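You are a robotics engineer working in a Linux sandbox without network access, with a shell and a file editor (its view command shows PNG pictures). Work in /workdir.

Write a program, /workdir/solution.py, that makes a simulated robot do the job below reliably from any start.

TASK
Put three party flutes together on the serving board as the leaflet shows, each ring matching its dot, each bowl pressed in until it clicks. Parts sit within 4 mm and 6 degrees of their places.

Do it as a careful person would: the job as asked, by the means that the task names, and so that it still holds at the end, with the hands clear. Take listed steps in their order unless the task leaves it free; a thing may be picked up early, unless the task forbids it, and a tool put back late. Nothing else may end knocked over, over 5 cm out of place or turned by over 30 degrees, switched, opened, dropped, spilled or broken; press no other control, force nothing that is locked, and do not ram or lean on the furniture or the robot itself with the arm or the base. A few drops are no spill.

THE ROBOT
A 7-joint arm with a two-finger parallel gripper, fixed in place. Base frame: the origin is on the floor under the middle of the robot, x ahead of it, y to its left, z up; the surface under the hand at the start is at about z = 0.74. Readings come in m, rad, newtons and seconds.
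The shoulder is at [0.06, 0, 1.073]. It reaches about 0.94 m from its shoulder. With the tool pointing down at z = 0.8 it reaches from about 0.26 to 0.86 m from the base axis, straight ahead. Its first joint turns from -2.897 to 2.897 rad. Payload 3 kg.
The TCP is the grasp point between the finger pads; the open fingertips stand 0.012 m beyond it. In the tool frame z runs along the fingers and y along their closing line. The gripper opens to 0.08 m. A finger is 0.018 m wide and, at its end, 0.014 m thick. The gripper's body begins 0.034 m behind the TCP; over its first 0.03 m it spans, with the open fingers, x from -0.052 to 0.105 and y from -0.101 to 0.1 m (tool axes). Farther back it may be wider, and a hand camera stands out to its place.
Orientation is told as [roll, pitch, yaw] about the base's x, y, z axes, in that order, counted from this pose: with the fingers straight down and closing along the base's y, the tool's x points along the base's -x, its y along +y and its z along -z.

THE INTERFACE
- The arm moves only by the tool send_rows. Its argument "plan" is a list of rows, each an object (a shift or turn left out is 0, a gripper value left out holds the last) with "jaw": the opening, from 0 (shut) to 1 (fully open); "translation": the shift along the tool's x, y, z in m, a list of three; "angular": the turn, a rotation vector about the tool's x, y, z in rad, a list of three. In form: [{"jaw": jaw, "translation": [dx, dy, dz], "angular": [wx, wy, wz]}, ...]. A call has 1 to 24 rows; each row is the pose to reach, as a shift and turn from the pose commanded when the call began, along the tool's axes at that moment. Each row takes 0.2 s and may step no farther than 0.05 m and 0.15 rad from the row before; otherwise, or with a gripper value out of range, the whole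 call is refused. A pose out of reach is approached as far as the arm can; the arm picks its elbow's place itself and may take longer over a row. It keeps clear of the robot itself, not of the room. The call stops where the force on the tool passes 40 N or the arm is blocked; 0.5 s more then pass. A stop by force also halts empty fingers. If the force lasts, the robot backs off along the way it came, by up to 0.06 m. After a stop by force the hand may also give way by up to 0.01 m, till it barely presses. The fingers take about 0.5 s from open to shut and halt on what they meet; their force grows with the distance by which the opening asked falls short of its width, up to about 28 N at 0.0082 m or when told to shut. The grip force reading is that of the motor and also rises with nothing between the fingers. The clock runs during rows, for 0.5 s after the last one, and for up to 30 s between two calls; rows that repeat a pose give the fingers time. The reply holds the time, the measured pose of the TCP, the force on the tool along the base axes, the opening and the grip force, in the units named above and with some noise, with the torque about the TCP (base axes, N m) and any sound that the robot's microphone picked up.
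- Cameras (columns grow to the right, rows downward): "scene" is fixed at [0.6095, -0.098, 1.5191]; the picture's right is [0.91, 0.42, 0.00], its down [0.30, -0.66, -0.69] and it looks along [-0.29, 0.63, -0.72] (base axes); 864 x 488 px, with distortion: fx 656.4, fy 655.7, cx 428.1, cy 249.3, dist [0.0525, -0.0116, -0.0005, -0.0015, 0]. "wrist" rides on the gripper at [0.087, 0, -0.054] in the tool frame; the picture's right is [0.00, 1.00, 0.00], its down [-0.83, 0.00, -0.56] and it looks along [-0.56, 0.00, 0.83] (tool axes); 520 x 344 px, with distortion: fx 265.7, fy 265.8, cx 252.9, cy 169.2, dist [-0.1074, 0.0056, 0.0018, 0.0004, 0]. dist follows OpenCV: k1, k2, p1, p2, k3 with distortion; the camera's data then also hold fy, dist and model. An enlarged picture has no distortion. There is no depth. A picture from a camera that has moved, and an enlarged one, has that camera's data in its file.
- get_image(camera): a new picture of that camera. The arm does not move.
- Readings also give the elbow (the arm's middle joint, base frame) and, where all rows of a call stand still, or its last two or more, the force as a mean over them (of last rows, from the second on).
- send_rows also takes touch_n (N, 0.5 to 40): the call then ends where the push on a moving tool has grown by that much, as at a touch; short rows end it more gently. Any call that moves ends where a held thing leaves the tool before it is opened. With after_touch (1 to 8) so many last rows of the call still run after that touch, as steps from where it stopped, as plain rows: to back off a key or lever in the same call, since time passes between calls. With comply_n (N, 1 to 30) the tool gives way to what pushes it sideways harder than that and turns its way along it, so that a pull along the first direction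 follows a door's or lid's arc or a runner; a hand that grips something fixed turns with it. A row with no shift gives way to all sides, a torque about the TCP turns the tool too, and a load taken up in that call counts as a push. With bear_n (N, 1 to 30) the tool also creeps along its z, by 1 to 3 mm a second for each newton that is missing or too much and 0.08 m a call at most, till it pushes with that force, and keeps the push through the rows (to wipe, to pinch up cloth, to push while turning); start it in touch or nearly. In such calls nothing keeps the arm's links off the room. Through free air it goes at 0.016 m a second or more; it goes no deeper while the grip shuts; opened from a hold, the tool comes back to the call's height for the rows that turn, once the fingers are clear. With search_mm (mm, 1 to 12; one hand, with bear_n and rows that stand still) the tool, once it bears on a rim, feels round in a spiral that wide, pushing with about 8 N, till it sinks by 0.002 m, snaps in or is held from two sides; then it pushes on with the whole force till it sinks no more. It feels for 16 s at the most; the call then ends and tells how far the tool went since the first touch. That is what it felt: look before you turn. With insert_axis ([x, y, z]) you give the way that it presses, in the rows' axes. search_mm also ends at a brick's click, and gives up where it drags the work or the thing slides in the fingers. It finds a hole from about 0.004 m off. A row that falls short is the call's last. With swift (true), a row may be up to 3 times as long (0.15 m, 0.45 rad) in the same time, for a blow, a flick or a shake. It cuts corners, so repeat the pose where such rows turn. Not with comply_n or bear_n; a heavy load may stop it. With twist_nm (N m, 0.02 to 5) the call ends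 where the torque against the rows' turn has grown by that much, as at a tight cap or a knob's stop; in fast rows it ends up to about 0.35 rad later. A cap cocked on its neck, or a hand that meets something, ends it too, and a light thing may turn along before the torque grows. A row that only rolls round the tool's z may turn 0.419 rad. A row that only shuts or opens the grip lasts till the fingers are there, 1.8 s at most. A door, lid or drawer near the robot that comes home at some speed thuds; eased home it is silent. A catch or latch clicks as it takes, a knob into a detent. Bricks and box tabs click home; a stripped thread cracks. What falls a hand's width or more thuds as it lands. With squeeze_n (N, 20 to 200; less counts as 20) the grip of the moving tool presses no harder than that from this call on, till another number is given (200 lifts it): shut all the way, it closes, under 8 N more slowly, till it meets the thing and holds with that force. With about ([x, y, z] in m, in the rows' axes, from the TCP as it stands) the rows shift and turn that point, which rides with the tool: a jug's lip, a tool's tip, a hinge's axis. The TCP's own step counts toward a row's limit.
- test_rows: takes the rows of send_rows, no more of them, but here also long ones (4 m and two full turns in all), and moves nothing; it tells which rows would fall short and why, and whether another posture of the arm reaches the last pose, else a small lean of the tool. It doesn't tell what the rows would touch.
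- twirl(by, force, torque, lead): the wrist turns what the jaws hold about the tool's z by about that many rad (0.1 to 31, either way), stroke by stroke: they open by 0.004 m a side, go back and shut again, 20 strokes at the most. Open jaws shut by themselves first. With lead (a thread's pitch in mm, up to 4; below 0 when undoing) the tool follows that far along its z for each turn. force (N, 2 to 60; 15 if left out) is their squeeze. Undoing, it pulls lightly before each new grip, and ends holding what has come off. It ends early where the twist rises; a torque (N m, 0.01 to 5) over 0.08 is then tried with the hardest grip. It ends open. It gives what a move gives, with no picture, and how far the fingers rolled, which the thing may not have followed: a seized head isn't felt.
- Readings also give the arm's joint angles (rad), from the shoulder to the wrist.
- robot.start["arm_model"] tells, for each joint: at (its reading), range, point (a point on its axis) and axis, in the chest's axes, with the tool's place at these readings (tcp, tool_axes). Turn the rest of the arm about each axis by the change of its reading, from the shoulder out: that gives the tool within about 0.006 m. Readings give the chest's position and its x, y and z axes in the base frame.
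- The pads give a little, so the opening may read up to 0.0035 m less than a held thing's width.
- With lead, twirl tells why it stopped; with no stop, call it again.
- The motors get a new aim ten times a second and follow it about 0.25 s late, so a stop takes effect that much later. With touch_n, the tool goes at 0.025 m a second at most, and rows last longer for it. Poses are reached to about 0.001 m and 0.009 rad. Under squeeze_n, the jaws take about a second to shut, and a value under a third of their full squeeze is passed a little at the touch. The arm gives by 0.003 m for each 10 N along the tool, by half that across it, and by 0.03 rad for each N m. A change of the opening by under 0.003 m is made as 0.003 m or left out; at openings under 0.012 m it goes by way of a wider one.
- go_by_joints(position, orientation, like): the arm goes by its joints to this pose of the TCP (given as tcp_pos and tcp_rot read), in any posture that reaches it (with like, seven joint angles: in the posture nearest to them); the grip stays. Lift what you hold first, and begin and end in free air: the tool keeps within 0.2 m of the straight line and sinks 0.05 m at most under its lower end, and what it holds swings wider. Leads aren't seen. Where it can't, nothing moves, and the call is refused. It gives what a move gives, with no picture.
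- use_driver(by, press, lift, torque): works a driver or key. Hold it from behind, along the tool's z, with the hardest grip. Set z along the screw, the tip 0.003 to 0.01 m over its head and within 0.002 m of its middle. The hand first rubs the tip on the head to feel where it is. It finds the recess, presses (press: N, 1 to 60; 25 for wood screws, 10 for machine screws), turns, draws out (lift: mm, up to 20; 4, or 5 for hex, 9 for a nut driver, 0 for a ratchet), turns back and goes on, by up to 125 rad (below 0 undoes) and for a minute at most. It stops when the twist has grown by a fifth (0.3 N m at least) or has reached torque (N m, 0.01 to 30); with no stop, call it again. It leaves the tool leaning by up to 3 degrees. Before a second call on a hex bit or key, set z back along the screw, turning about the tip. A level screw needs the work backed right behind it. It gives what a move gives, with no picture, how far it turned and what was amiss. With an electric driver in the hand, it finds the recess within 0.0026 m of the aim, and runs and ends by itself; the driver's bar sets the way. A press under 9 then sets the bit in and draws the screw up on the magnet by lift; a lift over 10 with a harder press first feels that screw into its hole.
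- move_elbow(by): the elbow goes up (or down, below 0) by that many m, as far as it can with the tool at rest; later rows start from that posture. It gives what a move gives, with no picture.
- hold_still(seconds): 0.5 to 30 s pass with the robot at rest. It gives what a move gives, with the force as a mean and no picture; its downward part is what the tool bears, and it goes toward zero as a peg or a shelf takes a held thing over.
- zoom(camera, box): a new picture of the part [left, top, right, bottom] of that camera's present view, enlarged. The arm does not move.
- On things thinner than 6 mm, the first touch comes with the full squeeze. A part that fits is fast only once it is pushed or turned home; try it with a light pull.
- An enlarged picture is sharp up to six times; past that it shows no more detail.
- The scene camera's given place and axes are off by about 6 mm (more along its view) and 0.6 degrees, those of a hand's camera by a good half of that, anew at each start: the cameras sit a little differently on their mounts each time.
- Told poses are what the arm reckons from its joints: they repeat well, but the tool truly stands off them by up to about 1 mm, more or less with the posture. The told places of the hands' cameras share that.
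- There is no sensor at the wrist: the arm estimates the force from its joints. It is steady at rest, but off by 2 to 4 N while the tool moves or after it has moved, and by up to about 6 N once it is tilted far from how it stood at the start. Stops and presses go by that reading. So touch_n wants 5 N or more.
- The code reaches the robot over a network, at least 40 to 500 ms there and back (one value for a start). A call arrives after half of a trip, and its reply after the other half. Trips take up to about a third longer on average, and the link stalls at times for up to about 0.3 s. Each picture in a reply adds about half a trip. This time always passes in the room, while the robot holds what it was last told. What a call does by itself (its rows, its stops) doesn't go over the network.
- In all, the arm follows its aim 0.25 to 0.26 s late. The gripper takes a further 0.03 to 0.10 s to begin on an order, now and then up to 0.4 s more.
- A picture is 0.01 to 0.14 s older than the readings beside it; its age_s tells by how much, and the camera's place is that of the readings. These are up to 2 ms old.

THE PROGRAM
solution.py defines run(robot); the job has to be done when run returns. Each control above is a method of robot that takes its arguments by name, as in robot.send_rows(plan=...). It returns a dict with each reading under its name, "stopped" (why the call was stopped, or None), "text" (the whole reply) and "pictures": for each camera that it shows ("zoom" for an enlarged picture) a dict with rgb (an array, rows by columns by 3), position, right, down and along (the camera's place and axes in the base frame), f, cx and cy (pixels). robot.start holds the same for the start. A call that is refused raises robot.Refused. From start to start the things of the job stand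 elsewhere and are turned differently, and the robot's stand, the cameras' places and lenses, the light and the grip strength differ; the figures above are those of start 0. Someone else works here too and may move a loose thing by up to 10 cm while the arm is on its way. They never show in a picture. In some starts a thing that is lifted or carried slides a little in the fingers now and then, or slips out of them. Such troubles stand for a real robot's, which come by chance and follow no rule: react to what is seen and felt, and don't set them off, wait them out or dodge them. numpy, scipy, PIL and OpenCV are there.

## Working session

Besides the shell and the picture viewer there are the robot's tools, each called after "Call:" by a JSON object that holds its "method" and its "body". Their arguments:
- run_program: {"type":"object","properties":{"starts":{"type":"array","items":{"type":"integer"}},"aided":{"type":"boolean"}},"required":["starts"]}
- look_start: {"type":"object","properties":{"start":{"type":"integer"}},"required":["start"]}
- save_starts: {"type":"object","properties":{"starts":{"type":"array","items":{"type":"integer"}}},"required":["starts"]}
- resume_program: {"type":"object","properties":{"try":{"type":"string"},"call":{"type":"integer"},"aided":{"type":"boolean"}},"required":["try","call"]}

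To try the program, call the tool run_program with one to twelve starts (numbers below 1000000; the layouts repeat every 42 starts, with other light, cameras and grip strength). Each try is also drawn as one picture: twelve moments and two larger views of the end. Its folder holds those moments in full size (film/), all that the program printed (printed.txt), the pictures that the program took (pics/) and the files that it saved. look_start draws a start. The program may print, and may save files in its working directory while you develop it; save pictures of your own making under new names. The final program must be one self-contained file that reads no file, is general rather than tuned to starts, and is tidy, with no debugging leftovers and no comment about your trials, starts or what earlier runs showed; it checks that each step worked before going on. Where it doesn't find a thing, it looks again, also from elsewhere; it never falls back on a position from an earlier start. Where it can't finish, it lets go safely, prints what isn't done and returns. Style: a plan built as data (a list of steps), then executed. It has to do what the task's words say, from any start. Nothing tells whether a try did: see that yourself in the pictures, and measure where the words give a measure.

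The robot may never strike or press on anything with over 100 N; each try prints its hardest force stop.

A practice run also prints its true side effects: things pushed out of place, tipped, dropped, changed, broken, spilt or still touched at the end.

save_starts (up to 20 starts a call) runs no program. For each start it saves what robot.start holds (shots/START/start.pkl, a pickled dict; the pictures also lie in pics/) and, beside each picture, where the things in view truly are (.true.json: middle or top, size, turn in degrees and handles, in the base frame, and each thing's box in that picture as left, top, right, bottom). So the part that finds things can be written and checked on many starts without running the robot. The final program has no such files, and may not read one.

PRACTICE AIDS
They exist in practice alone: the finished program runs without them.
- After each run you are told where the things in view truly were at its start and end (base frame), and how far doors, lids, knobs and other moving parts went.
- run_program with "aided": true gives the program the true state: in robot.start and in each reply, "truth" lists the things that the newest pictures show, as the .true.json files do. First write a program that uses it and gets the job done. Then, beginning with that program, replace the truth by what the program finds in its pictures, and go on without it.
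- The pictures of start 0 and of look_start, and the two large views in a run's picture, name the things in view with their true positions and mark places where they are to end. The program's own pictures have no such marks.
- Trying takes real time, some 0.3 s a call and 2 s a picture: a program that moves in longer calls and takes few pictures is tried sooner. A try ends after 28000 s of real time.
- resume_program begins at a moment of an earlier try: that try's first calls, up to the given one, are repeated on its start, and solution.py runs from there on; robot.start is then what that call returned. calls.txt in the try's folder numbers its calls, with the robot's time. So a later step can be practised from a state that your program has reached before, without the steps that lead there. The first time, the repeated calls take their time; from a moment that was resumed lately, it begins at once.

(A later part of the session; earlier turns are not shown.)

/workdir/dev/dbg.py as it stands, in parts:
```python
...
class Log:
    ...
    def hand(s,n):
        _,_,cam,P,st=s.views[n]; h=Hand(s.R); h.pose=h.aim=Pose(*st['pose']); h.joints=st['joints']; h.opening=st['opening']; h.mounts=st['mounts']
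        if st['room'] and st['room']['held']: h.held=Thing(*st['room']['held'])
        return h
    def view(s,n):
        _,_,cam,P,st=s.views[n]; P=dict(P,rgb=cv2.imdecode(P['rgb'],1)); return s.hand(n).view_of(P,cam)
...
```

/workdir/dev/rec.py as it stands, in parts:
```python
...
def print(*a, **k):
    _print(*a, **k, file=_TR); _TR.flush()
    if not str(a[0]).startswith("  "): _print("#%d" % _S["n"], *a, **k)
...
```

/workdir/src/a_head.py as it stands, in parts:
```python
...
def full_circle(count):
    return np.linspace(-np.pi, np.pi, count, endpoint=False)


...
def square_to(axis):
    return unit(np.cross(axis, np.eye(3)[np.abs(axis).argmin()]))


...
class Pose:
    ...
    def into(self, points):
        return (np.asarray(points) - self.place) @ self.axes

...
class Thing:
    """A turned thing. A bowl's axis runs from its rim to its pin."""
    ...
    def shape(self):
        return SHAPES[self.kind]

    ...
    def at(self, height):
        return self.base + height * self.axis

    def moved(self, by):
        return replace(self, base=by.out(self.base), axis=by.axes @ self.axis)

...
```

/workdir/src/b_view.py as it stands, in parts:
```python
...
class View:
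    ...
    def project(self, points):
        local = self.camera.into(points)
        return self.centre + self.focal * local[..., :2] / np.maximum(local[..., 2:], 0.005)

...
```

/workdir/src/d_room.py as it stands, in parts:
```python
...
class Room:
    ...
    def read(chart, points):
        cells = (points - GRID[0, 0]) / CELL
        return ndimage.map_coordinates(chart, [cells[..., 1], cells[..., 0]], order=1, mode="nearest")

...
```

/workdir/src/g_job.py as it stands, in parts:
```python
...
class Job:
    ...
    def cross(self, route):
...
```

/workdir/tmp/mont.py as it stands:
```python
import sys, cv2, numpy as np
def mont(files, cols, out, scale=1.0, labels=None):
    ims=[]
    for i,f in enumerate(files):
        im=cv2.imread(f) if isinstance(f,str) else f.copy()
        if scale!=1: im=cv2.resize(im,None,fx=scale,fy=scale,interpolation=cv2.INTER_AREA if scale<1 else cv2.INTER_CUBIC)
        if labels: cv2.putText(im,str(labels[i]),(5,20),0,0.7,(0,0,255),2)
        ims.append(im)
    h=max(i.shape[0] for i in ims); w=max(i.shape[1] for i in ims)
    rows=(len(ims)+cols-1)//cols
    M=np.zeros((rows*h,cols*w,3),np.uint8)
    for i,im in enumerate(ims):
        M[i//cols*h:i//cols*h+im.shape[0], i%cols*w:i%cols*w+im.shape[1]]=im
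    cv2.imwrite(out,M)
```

```bash
cd /workdir && cat > tmp/inh.py <<'E'
exec(open('dev/dbg.py').read())
NAME={'bowl':'flute bowl','foot':'flute foot','ring':'marker ring'}
def true_in_hand(L,n,kind,pose):
    t=L.calls[n][4].get('truth') or []
    c=[x for x in t if NAME[kind] in x['name']]
    if not c: return None
    x=min(c,key=lambda x:np.linalg.norm(np.array(x['centre'])-pose.place))
    if np.linalg.norm(np.array(x['centre'])-pose.place)>0.08: return None
    return pose.into(x['centre']),x['tilt']
if __name__=='__main__':
  for run in sys.argv[1:]:
    L=Log(run); print('==',run); last=None
    for n in sorted(L.views):
        if n not in L.calls: continue
        h=L.hand(n)
        if not h.held or L.views[n][2]!='scene': continue
        r=true_in_hand(L,n,h.held.kind,h.pose)
        est=h.held.at(h.held.shape.length/2)
        print(n,h.held.kind,'est',(est*1000).round(1),'true',r and (r[0]*1000).round(1), r and r[1],'err',r and ((est-r[0])*1000).round(1), 'z',h.pose.axes[:,2].round(2),'x',h.pose.axes[:,0].round(2))
E
python3 tmp/inh.py 015_start33 015_start27 015_start19| grep -v "true None"
```

```text
== 015_start33
36 foot est [0.2 0.  8.9] true [1.1 0.3 8.6] 0 err [-0.9 -0.3  0.3] z [ 0.01  0.   -1.  ] x [ 0.97 -0.26  0.  ]
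39 foot est [0.2 0.  8.9] true [ 1.  -0.   9.2] 1 err [-0.8  0.  -0.3] z [-0. -0. -1.] x [ 0.92 -0.38 -0.  ]
43 foot est [ 0.8 -0.3  8.7] true [ 1.4 -0.2  8.8] 1 err [-0.5 -0.2 -0.1] z [-0. -0. -1.] x [ 0.92 -0.39 -0.  ]
66 foot est [1.9 0.  8.8] true [ 1.4 -0.1  8.6] 0 err [0.4 0.1 0.2] z [ 0.12  0.22 -0.97] x [-0.48 -0.84 -0.25]
69 foot est [1.9 0.  8.8] true [1.8 0.2 8.2] 1 err [ 0.1 -0.2  0.6] z [-0.01  0.25 -0.97] x [ 0.   -0.97 -0.25]
73 foot est [1.7 0.3 9.2] true [ 2.2 -0.2  8.6] 1 err [-0.5  0.5  0.6] z [-0.01  0.25 -0.97] x [ 0.   -0.97 -0.25]
94 foot est [1.2 0.  8.9] true [1.8 0.  8.5] 0 err [-0.5 -0.   0.4] z [ 0.24  0.06 -0.97] x [-0.94 -0.25 -0.25]
97 foot est [1.2 0.  8.9] true [1.9 0.5 8.9] 0 err [-0.6 -0.5  0. ] z [ 0.17 -0.17 -0.97] x [-0.69  0.68 -0.24]
101 foot est [ 3.2 -0.   9.2] true [2.1 0.2 8.9] 0 err [ 1.1 -0.2  0.3] z [ 0.17 -0.17 -0.97] x [-0.69  0.68 -0.24]
125 ring est [0.3 0.  9. ] true [0.  0.6 8.2] 0 err [ 0.3 -0.6  0.8] z [ 0.  0. -1.] x [-0.87 -0.5  -0.  ]
128 ring est [0.3 0.  9. ] true [ 0.  -0.3  8.1] 0 err [0.3 0.3 0.9] z [-0. -0. -1.] x [-0.5  -0.87  0.  ]
131 ring est [-0.9  0.7  9.7] true [ 0.1 -0.   8.2] 0 err [-1.   0.7  1.5] z [-0.01 -0.   -1.  ] x [-0.5  -0.87  0.  ]
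152 ring est [-0.7  0.   9.2] true [-0.6  0.3  8.4] 0 err [-0.1 -0.3  0.8] z [-0. -0. -1.] x [ 0. -1.  0.]
155 ring est [-0.7  0.   9.2] true [-1.5  0.2  9.4] 0 err [ 0.8 -0.2 -0.2] z [-0.01 -0.   -1.  ] x [-0.38 -0.93  0.  ]
158 ring est [-1.7  0.5  9.9] true [-0.4 -0.1  9.2] 0 err [-1.3  0.6  0.7] z [-0.01 -0.   -1.  ] x [-0.38 -0.93  0.  ]
181 ring est [ 2.1  0.  10.3] true [ 1.9 -0.6  9.5] 0 err [0.2 0.6 0.7] z [ 0.12  0.22 -0.97] x [-0.48 -0.84 -0.25]
184 ring est [ 2.1  0.  10.3] true [ 2.9 -0.6  9.8] 0 err [-0.8  0.6  0.5] z [-0.15  0.19 -0.97] x [ 0.59 -0.77 -0.25]
187 ring est [ 0.8 -0.  11.5] true [ 2.3  0.1 10.1] 0 err [-1.5 -0.2  1.3] z [-0.15  0.19 -0.97] x [ 0.59 -0.77 -0.25]
211 bowl est [18.9  0.   1.7] true [19.2  0.1  3.7] 180 err [-0.3 -0.1 -2. ] z [ 0.61  0.79 -0.  ] x [-0.  0.  1.]
215 bowl est [18.9  0.   1.7] true [18.8  0.1  3.6] 1 err [ 0.1 -0.1 -1.9] z [ 0.71  0.71 -0.  ] x [-0.  0. -1.]
223 bowl est [18.1  0.3  5.3] true [19.3 -0.1  4. ] 0 err [-1.2  0.3  1.3] z [0.71 0.71 0.  ] x [ 0.  0. -1.]
261 bowl est [19.2  0.   2.3] true [19.5  0.3  4.4] 180 err [-0.3 -0.3 -2.1] z [0.26 0.97 0.  ] x [ 0. -0.  1.]
265 bowl est [19.2  0.   2.3] true [19.8  0.1  4. ] 1 err [-0.5 -0.1 -1.7] z [ 0.71  0.71 -0.01] x [-0.01 -0.   -1.  ]
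273 bowl est [18.2  0.2  6.4] true [19.8  0.1  4. ] 0 err [-1.5  0.1  2.4] z [ 0.7   0.71 -0.  ] x [-0. -0. -1.]
308 bowl est [19.2  0.   2.4] true [19.5 -0.4  4.9] 180 err [-0.3  0.4 -2.5] z [ 0.71  0.7  -0.  ] x [-0.  0.  1.]
312 bowl est [19.2  0.   2.4] true [19.7 -0.3  5.4] 0 err [-0.5  0.3 -3. ] z [ 0.13  0.99 -0.  ] x [ 0. -0. -1.]
320 bowl est [19.9 -0.4  0. ] true [19.7 -0.6  5. ] 0 err [ 0.1  0.2 -4.9] z [0.13 0.99 0.  ] x [-0.  0. -1.]
390 bowl est [18.6  0.   1.5] true [18.6  0.4  3.8] 11 err [-0.  -0.4 -2.3] z [-0.06  0.98 -0.2 ] x [ 0.02 -0.2  -0.98]
393 bowl est [18.6  0.   1.5] true [22.9 -0.2  3. ] 0 err [-4.3  0.2 -1.5] z [ 0.13  0.99 -0.  ] x [ 0. -0. -1.]
401 bowl est [22.9  0.1  0.2] true [22.2  0.   4.1] 0 err [ 0.7  0.1 -3.9] z [ 0.13  0.99 -0.  ] x [ 0. -0. -1.]
== 015_start27
36 foot est [-0.1  0.   9. ] true [-0.3  0.4  9.9] 0 err [ 0.2 -0.4 -0.9] z [ 0.  0. -1.] x [1. 0. 0.]
39 foot est [-0.1  0.   9. ] true [-0.1  1.3  9.7] 0 err [ 0.  -1.3 -0.7] z [-0. -0. -1.] x [ 0.99 -0.12  0.  ]
43 foot est [-0.2  0.4  9. ] true [-0.3  0.3  9.6] 0 err [ 0.1  0.1 -0.6] z [-0. -0. -1.] x [ 0.99 -0.13 -0.  ]
70 foot est [0.  0.  8.7] true [0.5 0.2 9.6] 0 err [-0.4 -0.2 -0.9] z [ 0. -0. -1.] x [-0.5  -0.87 -0.  ]
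73 foot est [0.  0.  8.7] true [ 0.5 -0.2 10. ] 0 err [-0.5  0.2 -1.3] z [-0. -0. -1.] x [ 0.13 -0.99  0.  ]
77 foot est [0.6 0.1 8.8] true [0.5 0.  9.9] 0 err [ 0.2  0.1 -1.1] z [-0.01 -0.   -1.  ] x [ 0.13 -0.99  0.  ]
103 foot est [1.7 0.  8.9] true [1.9 0.1 9.7] 0 err [-0.2 -0.1 -0.9] z [ 0.06  0.24 -0.97] x [-0.25 -0.93 -0.25]
107 foot est [1.7 0.  8.9] true [ 1.6 -0.1  9.7] 0 err [ 0.1  0.1 -0.8] z [-0.25  0.03 -0.97] x [ 0.96 -0.13 -0.25]
111 foot est [1.4 0.6 8.6] true [1.5 0.1 9.5] 0 err [-0.1  0.5 -0.9] z [-0.24  0.03 -0.97] x [ 0.96 -0.12 -0.25]
141 ring est [0.5 0.  8.2] true [-0.2 -0.   8.6] 0 err [ 0.7  0.  -0.4] z [ 0. -0. -1.] x [ 0.86 -0.5   0.  ]
144 ring est [0.5 0.  8.2] true [-0.3  0.8  9.4] 1 err [ 0.7 -0.8 -1.2] z [-0.  0. -1.] x [ 0.99 -0.13 -0.  ]
147 ring est [-1.   0.6  9.4] true [0.  0.7 8.6] 1 err [-1.  -0.2  0.8] z [-0.  0. -1.] x [ 0.99 -0.13 -0.  ]
174 ring est [0.4 0.  8.6] true [ 0.5 -0.1  9. ] 0 err [-0.1  0.1 -0.4] z [-0. -0. -1.] x [ 1. -0. -0.]
177 ring est [0.4 0.  8.6] true [0.9 0.1 8.9] 0 err [-0.5 -0.1 -0.3] z [-0. -0. -1.] x [ 0.71 -0.71  0.  ]
180 ring est [-0.8  0.1  9.2] true [0.1 0.8 8.9] 0 err [-0.9 -0.7  0.3] z [-0. -0. -1.] x [ 0.71 -0.71  0.  ]
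201 ring est [-0.   0.   8.5] true [-0.   0.1  8.9] 0 err [-0.  -0.1 -0.4] z [ 0. -0. -1.] x [0.5  0.87 0.  ]
204 ring est [-0.   0.   8.5] true [1.1 0.4 9.7] 0 err [-1.1 -0.4 -1.2] z [-0.  0. -1.] x [ 0.99 -0.13 -0.  ]
207 ring est [-0.4  0.7  9.4] true [0.2 0.8 9.3] 0 err [-0.7 -0.   0.1] z [-0.  0. -1.] x [ 0.99 -0.13 -0.  ]
234 bowl est [18.7  0.   1.7] true [17.8 -0.2  5.4] 180 err [ 0.9  0.2 -3.7] z [ 1.  0. -0.] x [ 0. -0.  1.]
251 bowl est [18.7  0.   1.7] true [17.4  0.1  5.6] 0 err [ 1.3 -0.1 -3.9] z [0. 1. 0.] x [-0.  0. -1.]
259 bowl est [14.7 -0.5  7.8] true [18.3  0.1  5.5] 0 err [-3.6 -0.5  2.3] z [0. 1. 0.] x [-0.  0. -1.]
262 bowl est [14.7 -0.5  7.8] true [18.2  0.5  5.1] 180 err [-3.4 -1.   2.7] z [-0.61  0.79  0.  ] x [-0. -0.  1.]
270 bowl est [16.6 -0.1  3.3] true [18.6 -0.3  4.6] 180 err [-2.   0.2 -1.3] z [-0.61  0.79  0.  ] x [ 0. -0.  1.]
297 bowl est [18.7  0.   1.3] true [17.8  0.1  6. ] 180 err [ 0.9 -0.1 -4.7] z [0.79 0.61 0.  ] x [-0.  0.  1.]
317 bowl est [18.7  0.   1.3] true [17.5 -0.6  6.1] 0 err [ 1.2  0.6 -4.8] z [-0.  1.  0.] x [-0.  0. -1.]
325 bowl est [14.4 -0.7  9.5] true [17.6 -0.6  6.3] 0 err [-3.2 -0.1  3.2] z [-0.  1.  0.] x [-0.  0. -1.]
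328 bowl est [14.4 -0.7  9.5] true [18.3 -0.4  7.3] 180 err [-3.9 -0.3  2.2] z [-0.61  0.8  -0.  ] x [-0.  0.  1.]
336 bowl est [16.4 -0.1  4.7] true [18.  -0.3  6.6] 180 err [-1.6  0.2 -1.9] z [-0.61  0.8  -0.  ] x [-0.  0.  1.]
362 bowl est [18.9  0.   1.8] true [18.  -0.   5.7] 180 err [ 0.9  0.  -3.9] z [ 0.79  0.61 -0.  ] x [0. 0. 1.]
382 bowl est [18.9  0.   1.8] true [17.6  0.3  4.9] 0 err [ 1.3 -0.3 -3.1] z [-0.  1.  0.] x [ 0.  0. -1.]
390 bowl est [14.9 -0.7  8.8] true [17.7  0.2  4.9] 0 err [-2.8 -0.9  3.9] z [-0.  1. -0.] x [ 0. -0. -1.]
393 bowl est [14.9 -0.7  8.8] true [18.1 -0.3  5.5] 180 err [-3.2 -0.4  3.3] z [-0.61  0.79  0.  ] x [-0. -0.  1.]
401 bowl est [16.5 -0.3  3.6] true [18.8 -0.7  5. ] 180 err [-2.3  0.5 -1.4] z [-0.61  0.79  0.  ] x [ 0. -0.  1.]
428 bowl est [19.6  0.   1.4] true [18.7 -0.3  5.1] 180 err [ 0.9  0.3 -3.7] z [ 0.79  0.61 -0.  ] x [0. 0. 1.]
448 bowl est [19.6  0.   1.4] true [18.2 -0.3  4.4] 0 err [ 1.4  0.3 -3. ] z [-0.  1. -0.] x [-0. -0. -1.]
456 bowl est [15.4 -0.6  7.5] true [18.5 -0.3  4.5] 0 err [-3.1 -0.3  3. ] z [-0.  1. -0.] x [-0. -0. -1.]
488 bowl est [19.3  0.   2.3] true [18.4  0.2  7.1] 180 err [ 0.9 -0.2 -4.8] z [ 0.26  0.96 -0.  ] x [ 0. -0.  1.]
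493 bowl est [19.3  0.   2.3] true [18.8  0.3  6.1] 0 err [ 0.5 -0.3 -3.7] z [ 0.  1. -0.] x [-0. -0. -1.]
501 bowl est [15.1 -0.5 10.2] true [18.9 -0.2  6.4] 0 err [-3.8 -0.4  3.8] z [-0.  1. -0.] x [-0. -0. -1.]
533 bowl est [19.2  0.   2.4] true [18.3 -0.2  7.5] 180 err [ 0.9  0.2 -5.1] z [-0.  1. -0.] x [-0.  0.  1.]
537 bowl est [19.2  0.   2.4] true [18.2 -0.1  6.4] 0 err [ 1.   0.1 -4. ] z [-0.61  0.79  0.  ] x [-0. -0. -1.]
545 bowl est [16.7 -0.4  6.5] true [18.2  0.6  7.1] 0 err [-1.5 -1.  -0.6] z [-0.61  0.79  0.  ] x [-0. -0. -1.]
== 015_start19
39 foot est [0.9 0.  9.3] true [ 1.2 -0.2  9.3] 0 err [-0.3  0.2  0. ] z [ 0.01  0.   -1.  ] x [0.5  0.86 0.  ]
42 foot est [0.9 0.  9.3] true [1.9 0.3 9.2] 0 err [-1.1 -0.3  0.1] z [ 0. -0. -1.] x [ 0.93 -0.38  0.  ]
46 foot est [1.6 0.3 9.2] true [1.9 0.3 9.3] 0 err [-0.3  0.  -0.1] z [ 0. -0. -1.] x [ 0.93 -0.38  0.  ]
69 foot est [-0.4  0.   8.5] true [0.4 0.3 8.5] 0 err [-0.8 -0.3  0. ] z [ 0.  0. -1.] x [0.97 0.26 0.  ]
72 foot est [-0.4  0.   8.5] true [0.2 0.2 8.5] 0 err [-0.6 -0.2  0. ] z [-0. -0. -1.] x [ 1. -0.  0.]
76 foot est [-0.1  0.8  8.7] true [ 0.2 -0.   8.4] 0 err [-0.3  0.8  0.3] z [-0. -0. -1.] x [ 1. -0.  0.]
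99 foot est [1.6 0.  9. ] true [ 2.9 -0.3  8.7] 0 err [-1.3  0.3  0.3] z [ 0.06  0.24 -0.97] x [-0.25 -0.94 -0.25]
103 foot est [1.6 0.  9. ] true [1.9 0.4 9.1] 0 err [-0.3 -0.4 -0.1] z [-0.25  0.03 -0.97] x [ 0.96 -0.13 -0.25]
107 foot est [1.1 0.9 9.3] true [2.  0.5 9.1] 0 err [-0.9  0.4  0.2] z [-0.25  0.03 -0.97] x [ 0.96 -0.13 -0.25]
140 ring est [-1.7  0.  10. ] true [-2.1  0.2  9.4] 0 err [ 0.4 -0.2  0.7] z [ 0.24 -0.06 -0.97] x [ 0.93 -0.26  0.25]
143 ring est [-1.7  0.  10. ] true [-1.8  0.8  9.4] 0 err [ 0.1 -0.8  0.7] z [ 0.25 -0.03 -0.97] x [ 0.96 -0.12  0.25]
146 ring est [-3.4  0.7 10.7] true [-2.  -0.2  9.2] 0 err [-1.4  0.9  1.5] z [ 0.25 -0.03 -0.97] x [ 0.96 -0.12  0.25]
170 ring est [1.8 0.  9.5] true [1.5 0.1 9. ] 0 err [ 0.3 -0.1  0.5] z [-0.21 -0.12 -0.97] x [ 0.84  0.48 -0.24]
173 ring est [1.8 0.  9.5] true [ 3.  -0.1  9.7] 0 err [-1.2  0.1 -0.2] z [-0.24  0.03 -0.97] x [ 0.96 -0.12 -0.25]
176 ring est [-4.1  0.  14.9] true [ 2.4 -0.5  9.6] 0 err [-6.5  0.5  5.3] z [-0.24  0.03 -0.97] x [ 0.96 -0.12 -0.25]
219 ring est [1.8 0.  9.9] true [ 2.  -0.   9.3] 0 err [-0.2  0.   0.6] z [-0.13  0.22 -0.97] x [ 0.49 -0.84 -0.25]
223 ring est [1.8 0.  9.9] true [ 1.2 -0.3 10.1] 0 err [ 0.6  0.3 -0.2] z [-0.25  0.03 -0.97] x [ 0.96 -0.13 -0.25]
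226 ring est [-0.5  0.3 11. ] true [ 1.3 -0.3 10.3] 0 err [-1.7  0.7  0.7] z [-0.25  0.03 -0.97] x [ 0.96 -0.13 -0.25]
254 bowl est [19.   0.   2.5] true [19.  -0.2  6.5] 180 err [-0.   0.2 -4. ] z [-0.26  0.97 -0.  ] x [0.   0.01 1.  ]
267 bowl est [19.   0.   2.5] true [18.9 -0.1  6.6] 0 err [ 0.1  0.1 -4.1] z [ 0.61 -0.79 -0.  ] x [-0.  0. -1.]
275 bowl est [13.  -1.1 11.2] true [18.7  0.3  6.3] 0 err [-5.7 -1.4  4.9] z [ 0.61 -0.79 -0.  ] x [-0.  0. -1.]
287 bowl est [13.  -1.1 11.2] true [18.4  0.5  6.1] 180 err [-5.5 -1.5  5.1] z [ 0.87  0.5  -0.  ] x [0. 0. 1.]
295 bowl est [17.2  0.1  4.6] true [18.4  0.5  6. ] 180 err [-1.3 -0.3 -1.4] z [ 0.87  0.5  -0.  ] x [0. 0. 1.]
371 bowl est [19.2  0.   1.9] true [19.2  0.2  5.2] 180 err [-0.  -0.2 -3.3] z [-0.25  0.97 -0.  ] x [0. 0. 1.]
413 bowl est [19.5  0.   2.4] true [19.5  0.2  4.4] 180 err [-0.  -0.2 -2. ] z [ 0.86  0.5  -0.  ] x [-0.  0.  1.]
431 bowl est [19.5  0.   2.4] true [20.   0.2  4. ] 0 err [-0.5 -0.2 -1.6] z [-0.38  0.92 -0.  ] x [ 0. -0. -1.]
439 bowl est [16.3 -0.6  5.8] true [20.   0.3  4.1] 0 err [-3.7 -0.8  1.7] z [-0.38  0.92 -0.  ] x [ 0. -0. -1.]
```

```bash
cd /workdir && python3 tmp/inh.py 015_start30 015_start3 015_start11| grep -v "true None"
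```

```text
== 015_start30
37 foot est [-0.1  0.   9.5] true [ 0.9 -0.   9.2] 0 err [-1.   0.   0.3] z [ 0. -0. -1.] x [1. 0. 0.]
40 foot est [-0.1  0.   9.5] true [ 0.7 -0.1  9.5] 0 err [-0.9  0.1 -0. ] z [-0.  0. -1.] x [ 0.79 -0.61 -0.  ]
44 foot est [-0.1  0.4  9.6] true [ 0.8 -0.1  9.4] 0 err [-0.9  0.5  0.2] z [-0.  0. -1.] x [ 0.79 -0.61 -0.  ]
63 foot est [-0.1  0.   9. ] true [ 0.8 -0.   8.7] 0 err [-0.9  0.   0.3] z [ 0.  0. -1.] x [ 0.87 -0.5   0.  ]
66 foot est [-0.1  0.   9. ] true [1.  0.6 8.4] 0 err [-1.1 -0.6  0.6] z [-0. -0. -1.] x [ 0.8 -0.6  0. ]
70 foot est [0.4 0.4 9. ] true [1.1 0.6 8.2] 0 err [-0.7 -0.2  0.8] z [-0. -0. -1.] x [ 0.8 -0.6 -0. ]
93 foot est [-0.5  0.   9.1] true [ 0.4 -0.1  8.8] 0 err [-0.9  0.1  0.3] z [ 0.  0. -1.] x [ 0.86 -0.5   0.  ]
96 foot est [-0.5  0.   9.1] true [ 0.3 -0.4  8.6] 0 err [-0.8  0.4  0.5] z [-0.  0. -1.] x [ 0.8  -0.61 -0.  ]
100 foot est [-0.2  0.1  9.3] true [ 0.4 -0.   9.1] 0 err [-0.6  0.1  0.2] z [-0.  0. -1.] x [ 0.8  -0.61 -0.  ]
147 ring est [ 2.1  0.  10.4] true [ 1.7 -0.2  9.7] 0 err [0.4 0.2 0.7] z [-0.   -0.25 -0.97] x [ 0.    0.97 -0.25]
164 ring est [-0.2  0.   8.2] true [-0.5 -0.3  7.4] 0 err [0.3 0.3 0.8] z [ 0. -0. -1.] x [-0.26  0.97 -0.  ]
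167 ring est [-0.2  0.   8.2] true [-0.5 -0.   8.1] 0 err [0.3 0.  0.1] z [-0. -0. -1.] x [-0.87  0.5   0.  ]
170 ring est [-1.2  0.2  9.2] true [-1.   0.1  8.1] 0 err [-0.1  0.1  1.1] z [-0. -0. -1.] x [-0.87  0.5   0.  ]
194 ring est [ 2.6  0.  10.1] true [ 1.6 -0.5  9.6] 0 err [1.  0.5 0.5] z [ 0.22 -0.12 -0.97] x [-0.84  0.48 -0.25]
198 ring est [ 2.6  0.  10.1] true [ 1.4 -0.1 10.2] 0 err [ 1.2  0.1 -0. ] z [-0.22  0.12 -0.97] x [ 0.84 -0.49 -0.25]
201 ring est [ 0.3 -0.1 11.1] true [ 1.8 -0.1 10.2] 0 err [-1.6  0.   0.9] z [-0.22  0.12 -0.97] x [ 0.84 -0.49 -0.25]
226 ring est [ 3.9  0.  10.7] true [ 3.6  0.2 10. ] 0 err [ 0.3 -0.2  0.7] z [-0.    0.43 -0.9 ] x [ 0.   -0.9  -0.43]
230 ring est [ 3.9  0.  10.7] true [ 3.8 -0.1  9.8] 0 err [0.1 0.1 0.9] z [-0.4   0.17 -0.9 ] x [ 0.83 -0.35 -0.43]
233 ring est [ 1.2  0.4 13.6] true [ 3.7 -0.2 10.2] 0 err [-2.5  0.6  3.4] z [-0.4   0.17 -0.9 ] x [ 0.83 -0.35 -0.43]
268 bowl est [18.8  0.   2.5] true [19.1 -0.4  4.7] 180 err [-0.3  0.4 -2.2] z [ 0.97  0.26 -0.  ] x [ 0. -0.  1.]
273 bowl est [18.8  0.   2.5] true [17.3 -0.3  6.5] 0 err [ 1.5  0.3 -4. ] z [0.13 0.99 0.  ] x [-0.  0. -1.]
281 bowl est [14.8  0.8  9.6] true [17.4  0.6  6.3] 0 err [-2.6  0.3  3.3] z [0.13 0.99 0.  ] x [-0.  0. -1.]
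286 bowl est [14.8  0.8  9.6] true [18.1 -0.3  5.7] 0 err [-3.3  1.1  3.8] z [-0.38  0.93  0.  ] x [ 0.  0. -1.]
294 bowl est [15.5  0.7  7.7] true [18.1 -0.4  5.7] 0 err [-2.6  1.1  2. ] z [-0.38  0.92 -0.  ] x [ 0.  0. -1.]
324 bowl est [18.5  0.   2.3] true [18.8  0.5  4.7] 180 err [-0.3 -0.5 -2.4] z [ 0.38  0.92 -0.  ] x [0. 0. 1.]
341 bowl est [18.5  0.   2.3] true [18.5 -0.3  3. ] 0 err [ 0.   0.3 -0.7] z [-0.26 -0.97  0.  ] x [ 0. -0. -1.]
349 bowl est [15.  -0.3  6.6] true [18.5 -0.4  3.3] 0 err [-3.5  0.2  3.3] z [-0.26 -0.97  0.  ] x [ 0. -0. -1.]
354 bowl est [15.  -0.3  6.6] true [18.9 -0.3  3.9] 180 err [-3.9 -0.   2.7] z [0.61 0.79 0.  ] x [-0. -0.  1.]
362 bowl est [15.7 -0.4  6.2] true [18.8  0.   2.8] 180 err [-3.1 -0.4  3.3] z [0.61 0.79 0.  ] x [-0. -0.  1.]
387 bowl est [18.6  0.   2.1] true [18.9  0.3  4.9] 180 err [-0.3 -0.3 -2.8] z [0.61 0.79 0.  ] x [-0.  0.  1.]
403 bowl est [18.6  0.   2.1] true [18.2 -0.4  3.2] 0 err [ 0.4  0.4 -1.1] z [-0.38 -0.93 -0.  ] x [ 0.  0. -1.]
411 bowl est [15.2 -0.4  6.7] true [18.5  0.2  3.5] 0 err [-3.3 -0.6  3.2] z [-0.38 -0.92 -0.  ] x [ 0.  0. -1.]
445 bowl est [18.4  0.   1.5] true [18.7  0.3  3.3] 180 err [-0.3 -0.3 -1.8] z [0.61 0.79 0.  ] x [-0. -0.  1.]
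450 bowl est [18.4  0.   1.5] true [18.4  0.8  2.6] 0 err [ 0.  -0.8 -1.1] z [ 0.5  -0.87  0.  ] x [ 0.  0. -1.]
458 bowl est [ 24.1  -0.8 -16.8] true [18.4  0.4  3. ] 0 err [  5.7  -1.2 -19.8] z [ 0.5  -0.87  0.  ] x [ 0.  0. -1.]
504 bowl est [19.3  0.   1.9] true [20.1  0.4  1.6] 91 err [-0.8 -0.4  0.3] z [ 0.  0. -1.] x [-1.   -0.06  0.  ]
509 bowl est [19.3  0.   1.9] true [19.9  0.2  1.2] 1 err [-0.6 -0.2  0.7] z [ 0.5  -0.87  0.  ] x [ 0.  0. -1.]
517 bowl est [ 24.6  -1.5 -15.8] true [19.8  0.1  1.6] 1 err [  4.8  -1.7 -17.4] z [ 0.5  -0.87  0.  ] x [-0. -0. -1.]
561 bowl est [18.6  0.   1.8] true [20.4 -0.2  1.5] 90 err [-1.8  0.2  0.3] z [ 0.  0. -1.] x [-0.76 -0.65  0.  ]
566 bowl est [18.6  0.   1.8] true [19.7  0.2  1.5] 1 err [-1.1 -0.2  0.3] z [ 0.5  -0.87  0.  ] x [ 0. -0. -1.]
574 bowl est [20.2 -0.5  1.3] true [20.7  0.1  1.9] 1 err [-0.5 -0.5 -0.6] z [ 0.5  -0.87  0.  ] x [ 0. -0. -1.]
577 bowl est [20.2 -0.5  1.3] true [20.6  0.1  1.4] 173 err [-0.4 -0.6 -0.2] z [ 0.96 -0.25 -0.13] x [ 0.12 -0.03  0.99]
585 bowl est [16.  -0.1  9.6] true [20.2 -0.2  1.5] 173 err [-4.2  0.1  8.1] z [ 0.96 -0.25 -0.13] x [ 0.12 -0.04  0.99]
620 bowl est [18.7  0.   1.5] true [19.  -0.2  3.4] 180 err [-0.3  0.2 -1.9] z [ 0.92 -0.38  0.  ] x [-0. -0.  1.]
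624 bowl est [18.7  0.   1.5] true [19.7  0.7  4.1] 0 err [-1.  -0.7 -2.6] z [ 0.5  -0.87  0.  ] x [ 0. -0. -1.]
632 bowl est [ 25.   -1.3 -21.4] true [19.7  0.6  3.9] 0 err [  5.3  -2.  -25.3] z [ 0.49 -0.87  0.  ] x [ 0. -0. -1.]
952 bowl est [19.4  0.   2.3] true [20.3  0.2  8. ] 0 err [-0.9 -0.2 -5.7] z [-0.07  1.   -0.06] x [-0.   -0.06 -1.  ]
955 bowl est [19.4  0.   2.3] true [19.5  0.1 11.4] 14 err [-0.1 -0.1 -9.1] z [-0.  1.  0.] x [-0.  0. -1.]
963 bowl est [17.8  1.  17.8] true [19.9 -0.3 11.5] 14 err [-2.1  1.3  6.3] z [-0.  1. -0.] x [ 0. -0. -1.]
== 015_start3
45 foot est [-0.5  0.   9.1] true [-0.8 -0.   9.5] 0 err [ 0.3  0.  -0.4] z [ 0.  0. -1.] x [1. 0. 0.]
48 foot est [-0.5  0.   9.1] true [0.1 0.4 9.3] 0 err [-0.5 -0.4 -0.2] z [-0.  0. -1.] x [ 0.5  -0.87 -0.  ]
52 foot est [0.5 0.2 9.1] true [-0.1  0.3  9.2] 0 err [ 0.6 -0.  -0.1] z [-0.  0. -1.] x [ 0.5  -0.87 -0.  ]
75 foot est [-0.2  0.   9.3] true [ 0.5 -0.4  9.7] 0 err [-0.7  0.4 -0.4] z [ 0.01 -0.01 -1.  ] x [1. 0. 0.]
79 foot est [-0.2  0.   9.3] true [ 0.7  0.2 10.1] 0 err [-0.9 -0.2 -0.8] z [ 0. -0. -1.] x [-0.5  -0.86  0.  ]
83 foot est [0.5 0.  9. ] true [0.3 0.7 9. ] 0 err [ 0.2 -0.6  0. ] z [ 0. -0. -1.] x [-0.5  -0.86  0.  ]
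110 foot est [-0.1  0.   9.3] true [0.7 0.3 9.7] 0 err [-0.9 -0.3 -0.4] z [-0.  0. -1.] x [-0.86 -0.5   0.  ]
122 foot est [-0.1  0.   9.3] true [-0.   0.2  9.8] 0 err [-0.1 -0.2 -0.5] z [-0.  0. -1.] x [0.79 0.61 0.  ]
126 foot est [-0.   0.7 11.1] true [ 0.8  0.4 10.1] 0 err [-0.8  0.3  1. ] z [-0.  0. -1.] x [0.79 0.61 0.  ]
154 ring est [0.5 0.  7.9] true [ 0.5 -0.   7.8] 0 err [-0.1  0.   0.1] z [-0. -0. -1.] x [-0.5   0.86 -0.  ]
157 ring est [0.5 0.  7.9] true [1.2 0.2 8.7] 0 err [-0.7 -0.2 -0.8] z [ 0.  0. -1.] x [-0.5   0.87  0.  ]
160 ring est [-0.9  0.2  9.1] true [ 1.  -0.2  8.9] 0 err [-1.9  0.4  0.2] z [ 0.  0. -1.] x [-0.5   0.86  0.  ]
182 ring est [0.3 0.  8.3] true [0.2 0.6 8.2] 0 err [ 0.  -0.6  0.1] z [-0. -0. -1.] x [-0.97 -0.26  0.  ]
186 ring est [0.3 0.  8.3] true [ 0.4 -0.1  8.6] 0 err [-0.1  0.1 -0.3] z [ 0.  0. -1.] x [-0.87  0.5   0.  ]
189 ring est [-1.1  0.3  9.1] true [-0.4  0.5  8.4] 0 err [-0.7 -0.3  0.7] z [ 0.  0. -1.] x [-0.87  0.5   0.  ]
212 ring est [-0.3  0.   8.7] true [-0.1  0.2  8.6] 0 err [-0.3 -0.2  0.1] z [ 0. -0. -1.] x [-0.5   0.87 -0.  ]
240 ring est [-0.3  0.   8.7] true [-0.6  0.2  9.7] 0 err [ 0.3 -0.2 -1. ] z [-0.  0. -1.] x [0.99 0.13 0.  ]
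244 ring est [-0.9  0.9  9.9] true [-0.4  0.3  9.8] 0 err [-0.5  0.6  0.1] z [-0.  0. -1.] x [ 0.99  0.13 -0.  ]
271 bowl est [19.4  0.   1.5] true [19.  -0.1  5. ] 180 err [ 0.4  0.1 -3.5] z [ 0.71  0.71 -0.  ] x [0. 0. 1.]
276 bowl est [19.4  0.   1.5] true [18.8 -0.3  4.7] 0 err [ 0.7  0.3 -3.2] z [ 0.61 -0.79 -0.  ] x [-0.  0. -1.]
284 bowl est [18.7  0.   4.1] true [18.9 -0.1  4.2] 0 err [-0.1  0.1 -0.1] z [ 0.61 -0.79 -0.  ] x [-0.  0. -1.]
319 bowl est [19.6  0.   2.3] true [19.2  0.2  5.6] 180 err [ 0.4 -0.2 -3.3] z [ 0.38  0.92 -0.  ] x [0. 0. 1.]
323 bowl est [19.6  0.   2.3] true [19.6 -0.   6. ] 0 err [ 0.   0.  -3.7] z [0.13 0.99 0.  ] x [ 0.  0. -1.]
331 bowl est [19.  -0.2  6.5] true [19.6 -0.3  5.6] 0 err [-0.6  0.   0.9] z [0.13 0.99 0.  ] x [ 0.  0. -1.]
== 015_start11
36 foot est [0.4 0.  9.2] true [1.3 0.2 8.3] 0 err [-0.9 -0.2  0.9] z [ 0. -0. -1.] x [ 1.    0.01 -0.  ]
39 foot est [0.4 0.  9.2] true [1.8 0.  8.3] 0 err [-1.4 -0.   0.9] z [-0.  0. -1.] x [ 0.87 -0.5  -0.  ]
43 foot est [1.2 0.7 8.9] true [ 1.2 -0.6  8.3] 0 err [0.  1.2 0.6] z [-0.  0. -1.] x [ 0.87 -0.5  -0.  ]
61 foot est [-0.2  0.   8.8] true [-0.1 -0.3  6.9] 0 err [-0.1  0.3  1.9] z [ 0.    0.01 -1.  ] x [-0.97 -0.26 -0.01]
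65 foot est [-0.2  0.   8.8] true [ 0.  -0.1  7.9] 0 err [-0.2  0.1  0.9] z [-0.  0. -1.] x [-0.99 -0.13  0.  ]
69 foot est [ 0.1 -0.3  8.5] true [ 0.1 -0.1  7.8] 0 err [ 0.  -0.2  0.7] z [-0.  0. -1.] x [-0.99 -0.13  0.  ]
106 foot est [-0.2  0.   9.2] true [0.5 0.2 8.3] 0 err [-0.7 -0.2  0.9] z [ 0.  0. -1.] x [ 0.26 -0.97 -0.  ]
110 foot est [-0.2  0.   9.2] true [ 0.6 -0.   8.4] 0 err [-0.7  0.   0.8] z [-0. -0. -1.] x [-0.26  0.97 -0.  ]
114 foot est [ 0.  -0.   8.6] true [ 0.9 -0.4  8.3] 0 err [-0.9  0.3  0.3] z [-0. -0. -1.] x [-0.26  0.97 -0.  ]
148 ring est [0.5 0.  9. ] true [1.2 0.4 7.6] 0 err [-0.8 -0.4  1.4] z [ 0. -0. -1.] x [-0.26  0.97 -0.  ]
151 ring est [0.5 0.  9. ] true [ 1.5 -0.1  8.1] 0 err [-1.   0.1  0.9] z [ 0.  0. -1.] x [-0.92  0.39 -0.  ]
154 ring est [-0.6 -0.2  9.7] true [1.2 0.2 8.2] 0 err [-1.8 -0.5  1.5] z [ 0.  0. -1.] x [-0.92  0.39 -0.  ]
176 ring est [-0.5  0.   8.6] true [0.7 0.4 7.2] 0 err [-1.2 -0.4  1.4] z [-0. -0. -1.] x [-1.  0.  0.]
179 ring est [-0.5  0.   8.6] true [0.5 0.  6.9] 0 err [-0.9 -0.   1.7] z [ 0.  0. -1.] x [-0.92  0.38 -0.  ]
182 ring est [-1.2 -0.2  8.8] true [0.8 0.4 6.9] 0 err [-2.  -0.6  1.9] z [ 0.  0. -1.] x [-0.92  0.38  0.  ]
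205 ring est [ 2.5  0.  10.7] true [2.2 0.2 9.2] 0 err [ 0.3 -0.2  1.4] z [-0.18  0.17 -0.97] x [ 0.68 -0.69 -0.25]
217 ring est [ 2.5  0.  10.7] true [ 2.7 -0.4  9.1] 1 err [-0.2  0.4  1.5] z [ 0.25  0.03 -0.97] x [-0.96 -0.13 -0.25]
220 ring est [ 0.8 -0.4 11.1] true [ 3.  -0.   8.8] 1 err [-2.2 -0.4  2.2] z [ 0.25  0.03 -0.97] x [-0.96 -0.13 -0.25]
260 bowl est [19.2  0.   2. ] true [20.1 -0.2  4.4] 180 err [-0.9  0.2 -2.4] z [ 0.5   0.86 -0.  ] x [ 0. -0.  1.]
265 bowl est [19.2  0.   2. ] true [20.2  0.2  4.1] 0 err [-1.  -0.2 -2.1] z [ 0.92 -0.38 -0.  ] x [-0. -0. -1.]
273 bowl est [19.1 -0.4  5.6] true [19.9 -0.3  4.5] 0 err [-0.8 -0.1  1.1] z [ 0.92 -0.38 -0.  ] x [-0. -0. -1.]
308 bowl est [-0.5  0.  63.9] true [-0.5 -0.7 63. ] 179 err [0.  0.7 0.9] z [ 0. -0. -1.] x [ 0.71 -0.71  0.  ]
311 bowl est [-0.5  0.  63.9] true [-0.3 -0.4 62.7] 180 err [-0.1  0.4  1.2] z [-0.  0. -1.] x [ 0.5  -0.86 -0.  ]
315 bowl est [ 2.2  0.3 63.4] true [-1.1 -0.4 63.3] 180 err [3.3 0.8 0.1] z [-0. -0. -1.] x [ 0.5  -0.86  0.  ]
335 bowl est [19.   0.   1.6] true [19.9 -0.1  4.6] 180 err [-0.9  0.1 -3. ] z [0.61 0.79 0.  ] x [-0. -0.  1.]
339 bowl est [19.   0.   1.6] true [20.4  0.5  4.8] 0 err [-1.4 -0.5 -3.2] z [ 0.13  0.99 -0.  ] x [ 0. -0. -1.]
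347 bowl est [18.1  0.4  6.9] true [20.3  0.3  4.2] 0 err [-2.2  0.1  2.7] z [ 0.13  0.99 -0.  ] x [ 0. -0. -1.]
374 bowl est [18.4  0.   2.1] true [19.3  0.2  4.2] 180 err [-0.9 -0.2 -2.1] z [0.71 0.71 0.  ] x [ 0. -0.  1.]
378 bowl est [18.4  0.   2.1] true [18.6  0.1  4.5] 0 err [-0.2 -0.1 -2.4] z [-0.  1.  0.] x [ 0.  0. -1.]
386 bowl est [17.9  0.2  5.2] true [19.6  0.1  4.6] 0 err [-1.7  0.1  0.7] z [0. 1. 0.] x [ 0.  0. -1.]
```

```bash
cd /workdir && cat tmp/mont.py && cat > tmp/v1.py <<'E'
exec(open('dev/dbg.py').read())
ims=[]
for run,n in (('015_start33',315),('015_start27',254),('015_start30',453),('015_start19',270),('015_start3',279),('015_start11',342)):
    L=Log(run); ks=[k for k in sorted(L.views) if n-1<=k<=n+6]; print(run,[(k,L.views[k][2],L.calls[k][3].get('box')) for k in ks])
    v=L.view(n); ims.append((np.clip(v.rgb,0,1)[...,::-1]*255).astype(np.uint8))
cv2.imwrite('tmp/o.png',np.vstack([np.hstack(ims[:3]),np.hstack(ims[3:])]))
E
python3 tmp/v1.py
```

```text
import sys, cv2, numpy as np
def mont(files, cols, out, scale=1.0, labels=None):
    ims=[]
    for i,f in enumerate(files):
        im=cv2.imread(f) if isinstance(f,str) else f.copy()
        if scale!=1: im=cv2.resize(im,None,fx=scale,fy=scale,interpolation=cv2.INTER_AREA if scale<1 else cv2.INTER_CUBIC)
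        if labels: cv2.putText(im,str(labels[i]),(5,20),0,0.7,(0,0,255),2)
        ims.append(im)
    h=max(i.shape[0] for i in ims); w=max(i.shape[1] for i in ims)
    rows=(len(ims)+cols-1)//cols
    M=np.zeros((rows*h,cols*w,3),np.uint8)
    for i,im in enumerate(ims):
        M[i//cols*h:i//cols*h+im.shape[0], i%cols*w:i%cols*w+im.shape[1]]=im
    cv2.imwrite(out,M)
015_start33 [(315, 'wrist', None), (316, 'wrist', [128, 0, 378, 200]), (317, 'wrist', [178, 0, 328, 100]), (318, 'wrist', [178, 100, 328, 200]), (319, 'wrist', [148, 160, 358, 300]), (320, 'scene', None)]
015_start27 [(254, 'wrist', None), (255, 'wrist', [128, 0, 378, 200]), (256, 'wrist', [178, 0, 328, 100]), (257, 'wrist', [178, 100, 328, 200]), (258, 'wrist', [148, 160, 358, 300]), (259, 'scene', None)]
015_start30 [(453, 'wrist', None), (454, 'wrist', [128, 0, 378, 200]), (455, 'wrist', [178, 0, 328, 100]), (456, 'wrist', [178, 100, 328, 200]), (457, 'wrist', [148, 160, 358, 300]), (458, 'scene', None)]
015_start19 [(270, 'wrist', None), (271, 'wrist', [128, 0, 378, 200]), (272, 'wrist', [178, 0, 328, 100]), (273, 'wrist', [178, 100, 328, 200]), (274, 'wrist', [148, 160, 358, 300]), (275, 'scene', None)]
015_start3 [(279, 'wrist', None), (280, 'wrist', [128, 0, 378, 200]), (281, 'wrist', [178, 0, 328, 100]), (282, 'wrist', [178, 100, 328, 200]), (283, 'wrist', [148, 160, 358, 300]), (284, 'scene', None)]
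015_start11 [(342, 'wrist', None), (343, 'wrist', [128, 0, 378, 200]), (344, 'wrist', [178, 0, 328, 100]), (345, 'wrist', [178, 100, 328, 200]), (346, 'wrist', [148, 160, 358, 300]), (347, 'scene', None)]
```

View /workdir/tmp/o.png

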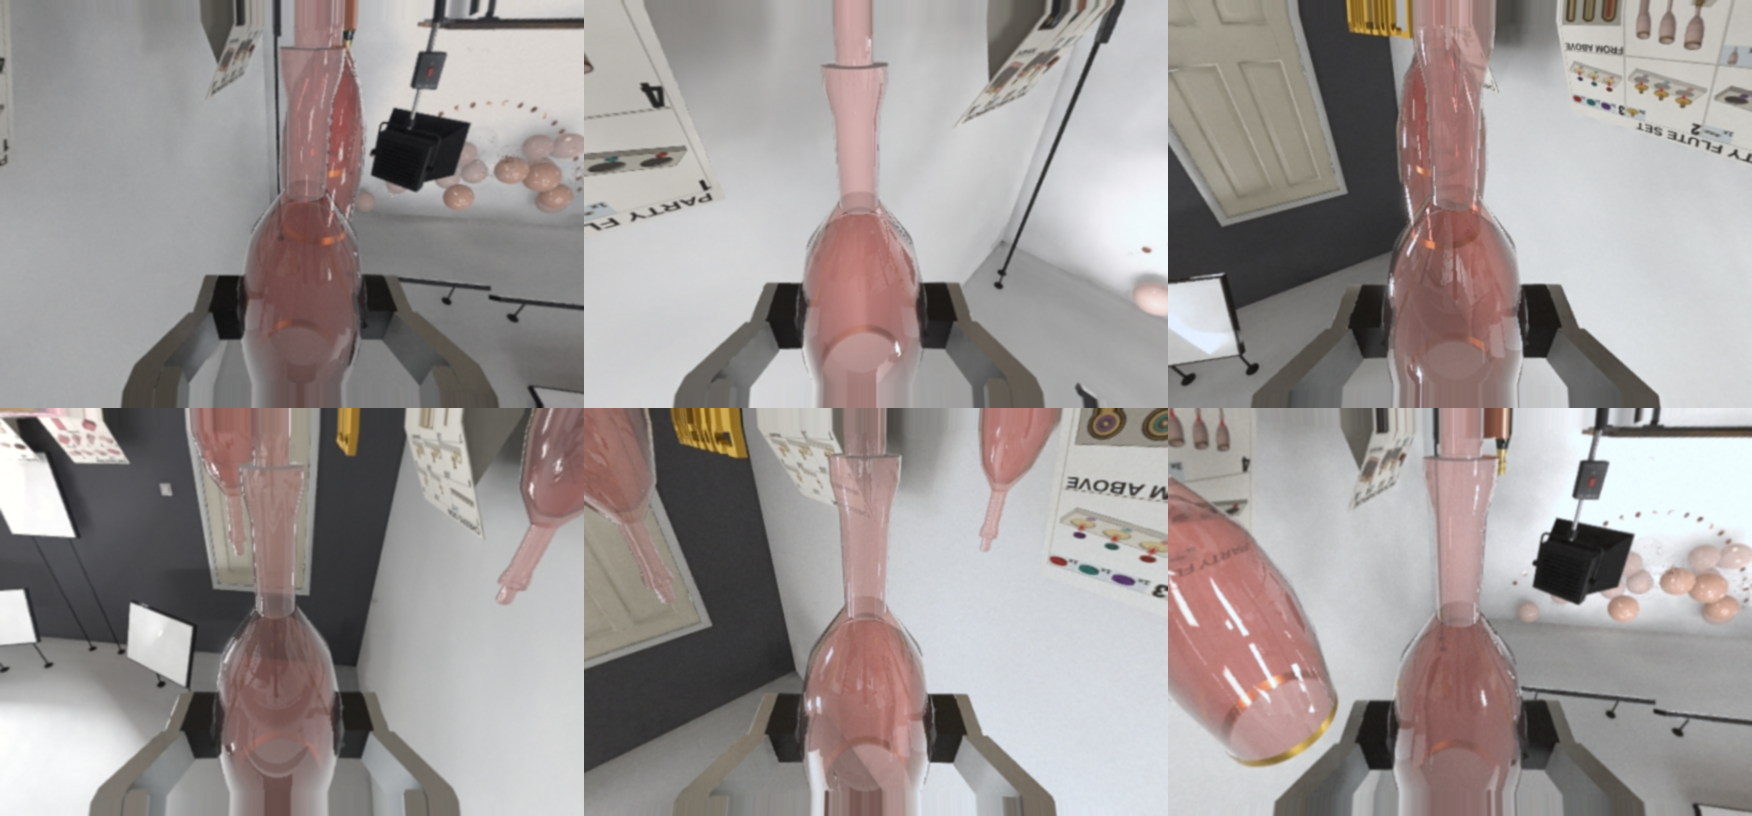

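```bash
cd /workdir && cat > tmp/v1.py <<'E'
exec(open('dev/dbg.py').read())
exec(open('tmp/inh.py').read().split("if __name__")[0].split("\n",1)[1])
ims=[];top=[]
def circ(t,h,r):
    a=square_to(t.axis); an=full_circle(90)
    return t.at(h)+r*(np.outer(np.cos(an),a)+np.outer(np.sin(an),np.cross(t.axis,a)))
for run,n in (('015_start33',315),('015_start27',254),('015_start30',453),('015_start19',270),('015_start3',279),('015_start11',342)):
    L=Log(run); h=L.hand(n); c,_=true_in_hand(L,n+5,'bowl',h.pose); c[1]=0
    t=Thing('bowl','pink',c-[0.076,0,0],np.array([1.,0,0])).moved(h.pose)
    for k,out in ((4,ims),(2,top)):
        v=L.view(n+k); im=(np.clip(v.rgb*1.2,0,1)[...,::-1]*255).astype(np.uint8).copy()
        for p in np.vstack([v.project(circ(t,0,0.023)),v.project(circ(t,0.14,0.0067))]): cv2.circle(im,tuple(p.round().astype(int).tolist()),1,(255,0,0),-1)
        out.append(im)
cv2.imwrite('tmp/o.png',np.vstack([np.hstack(ims[:3]),np.hstack(ims[3:]),np.hstack(top[:3]),np.hstack(top[3:])]))
E
python3 tmp/v1.py
```

```text
(no output)
```

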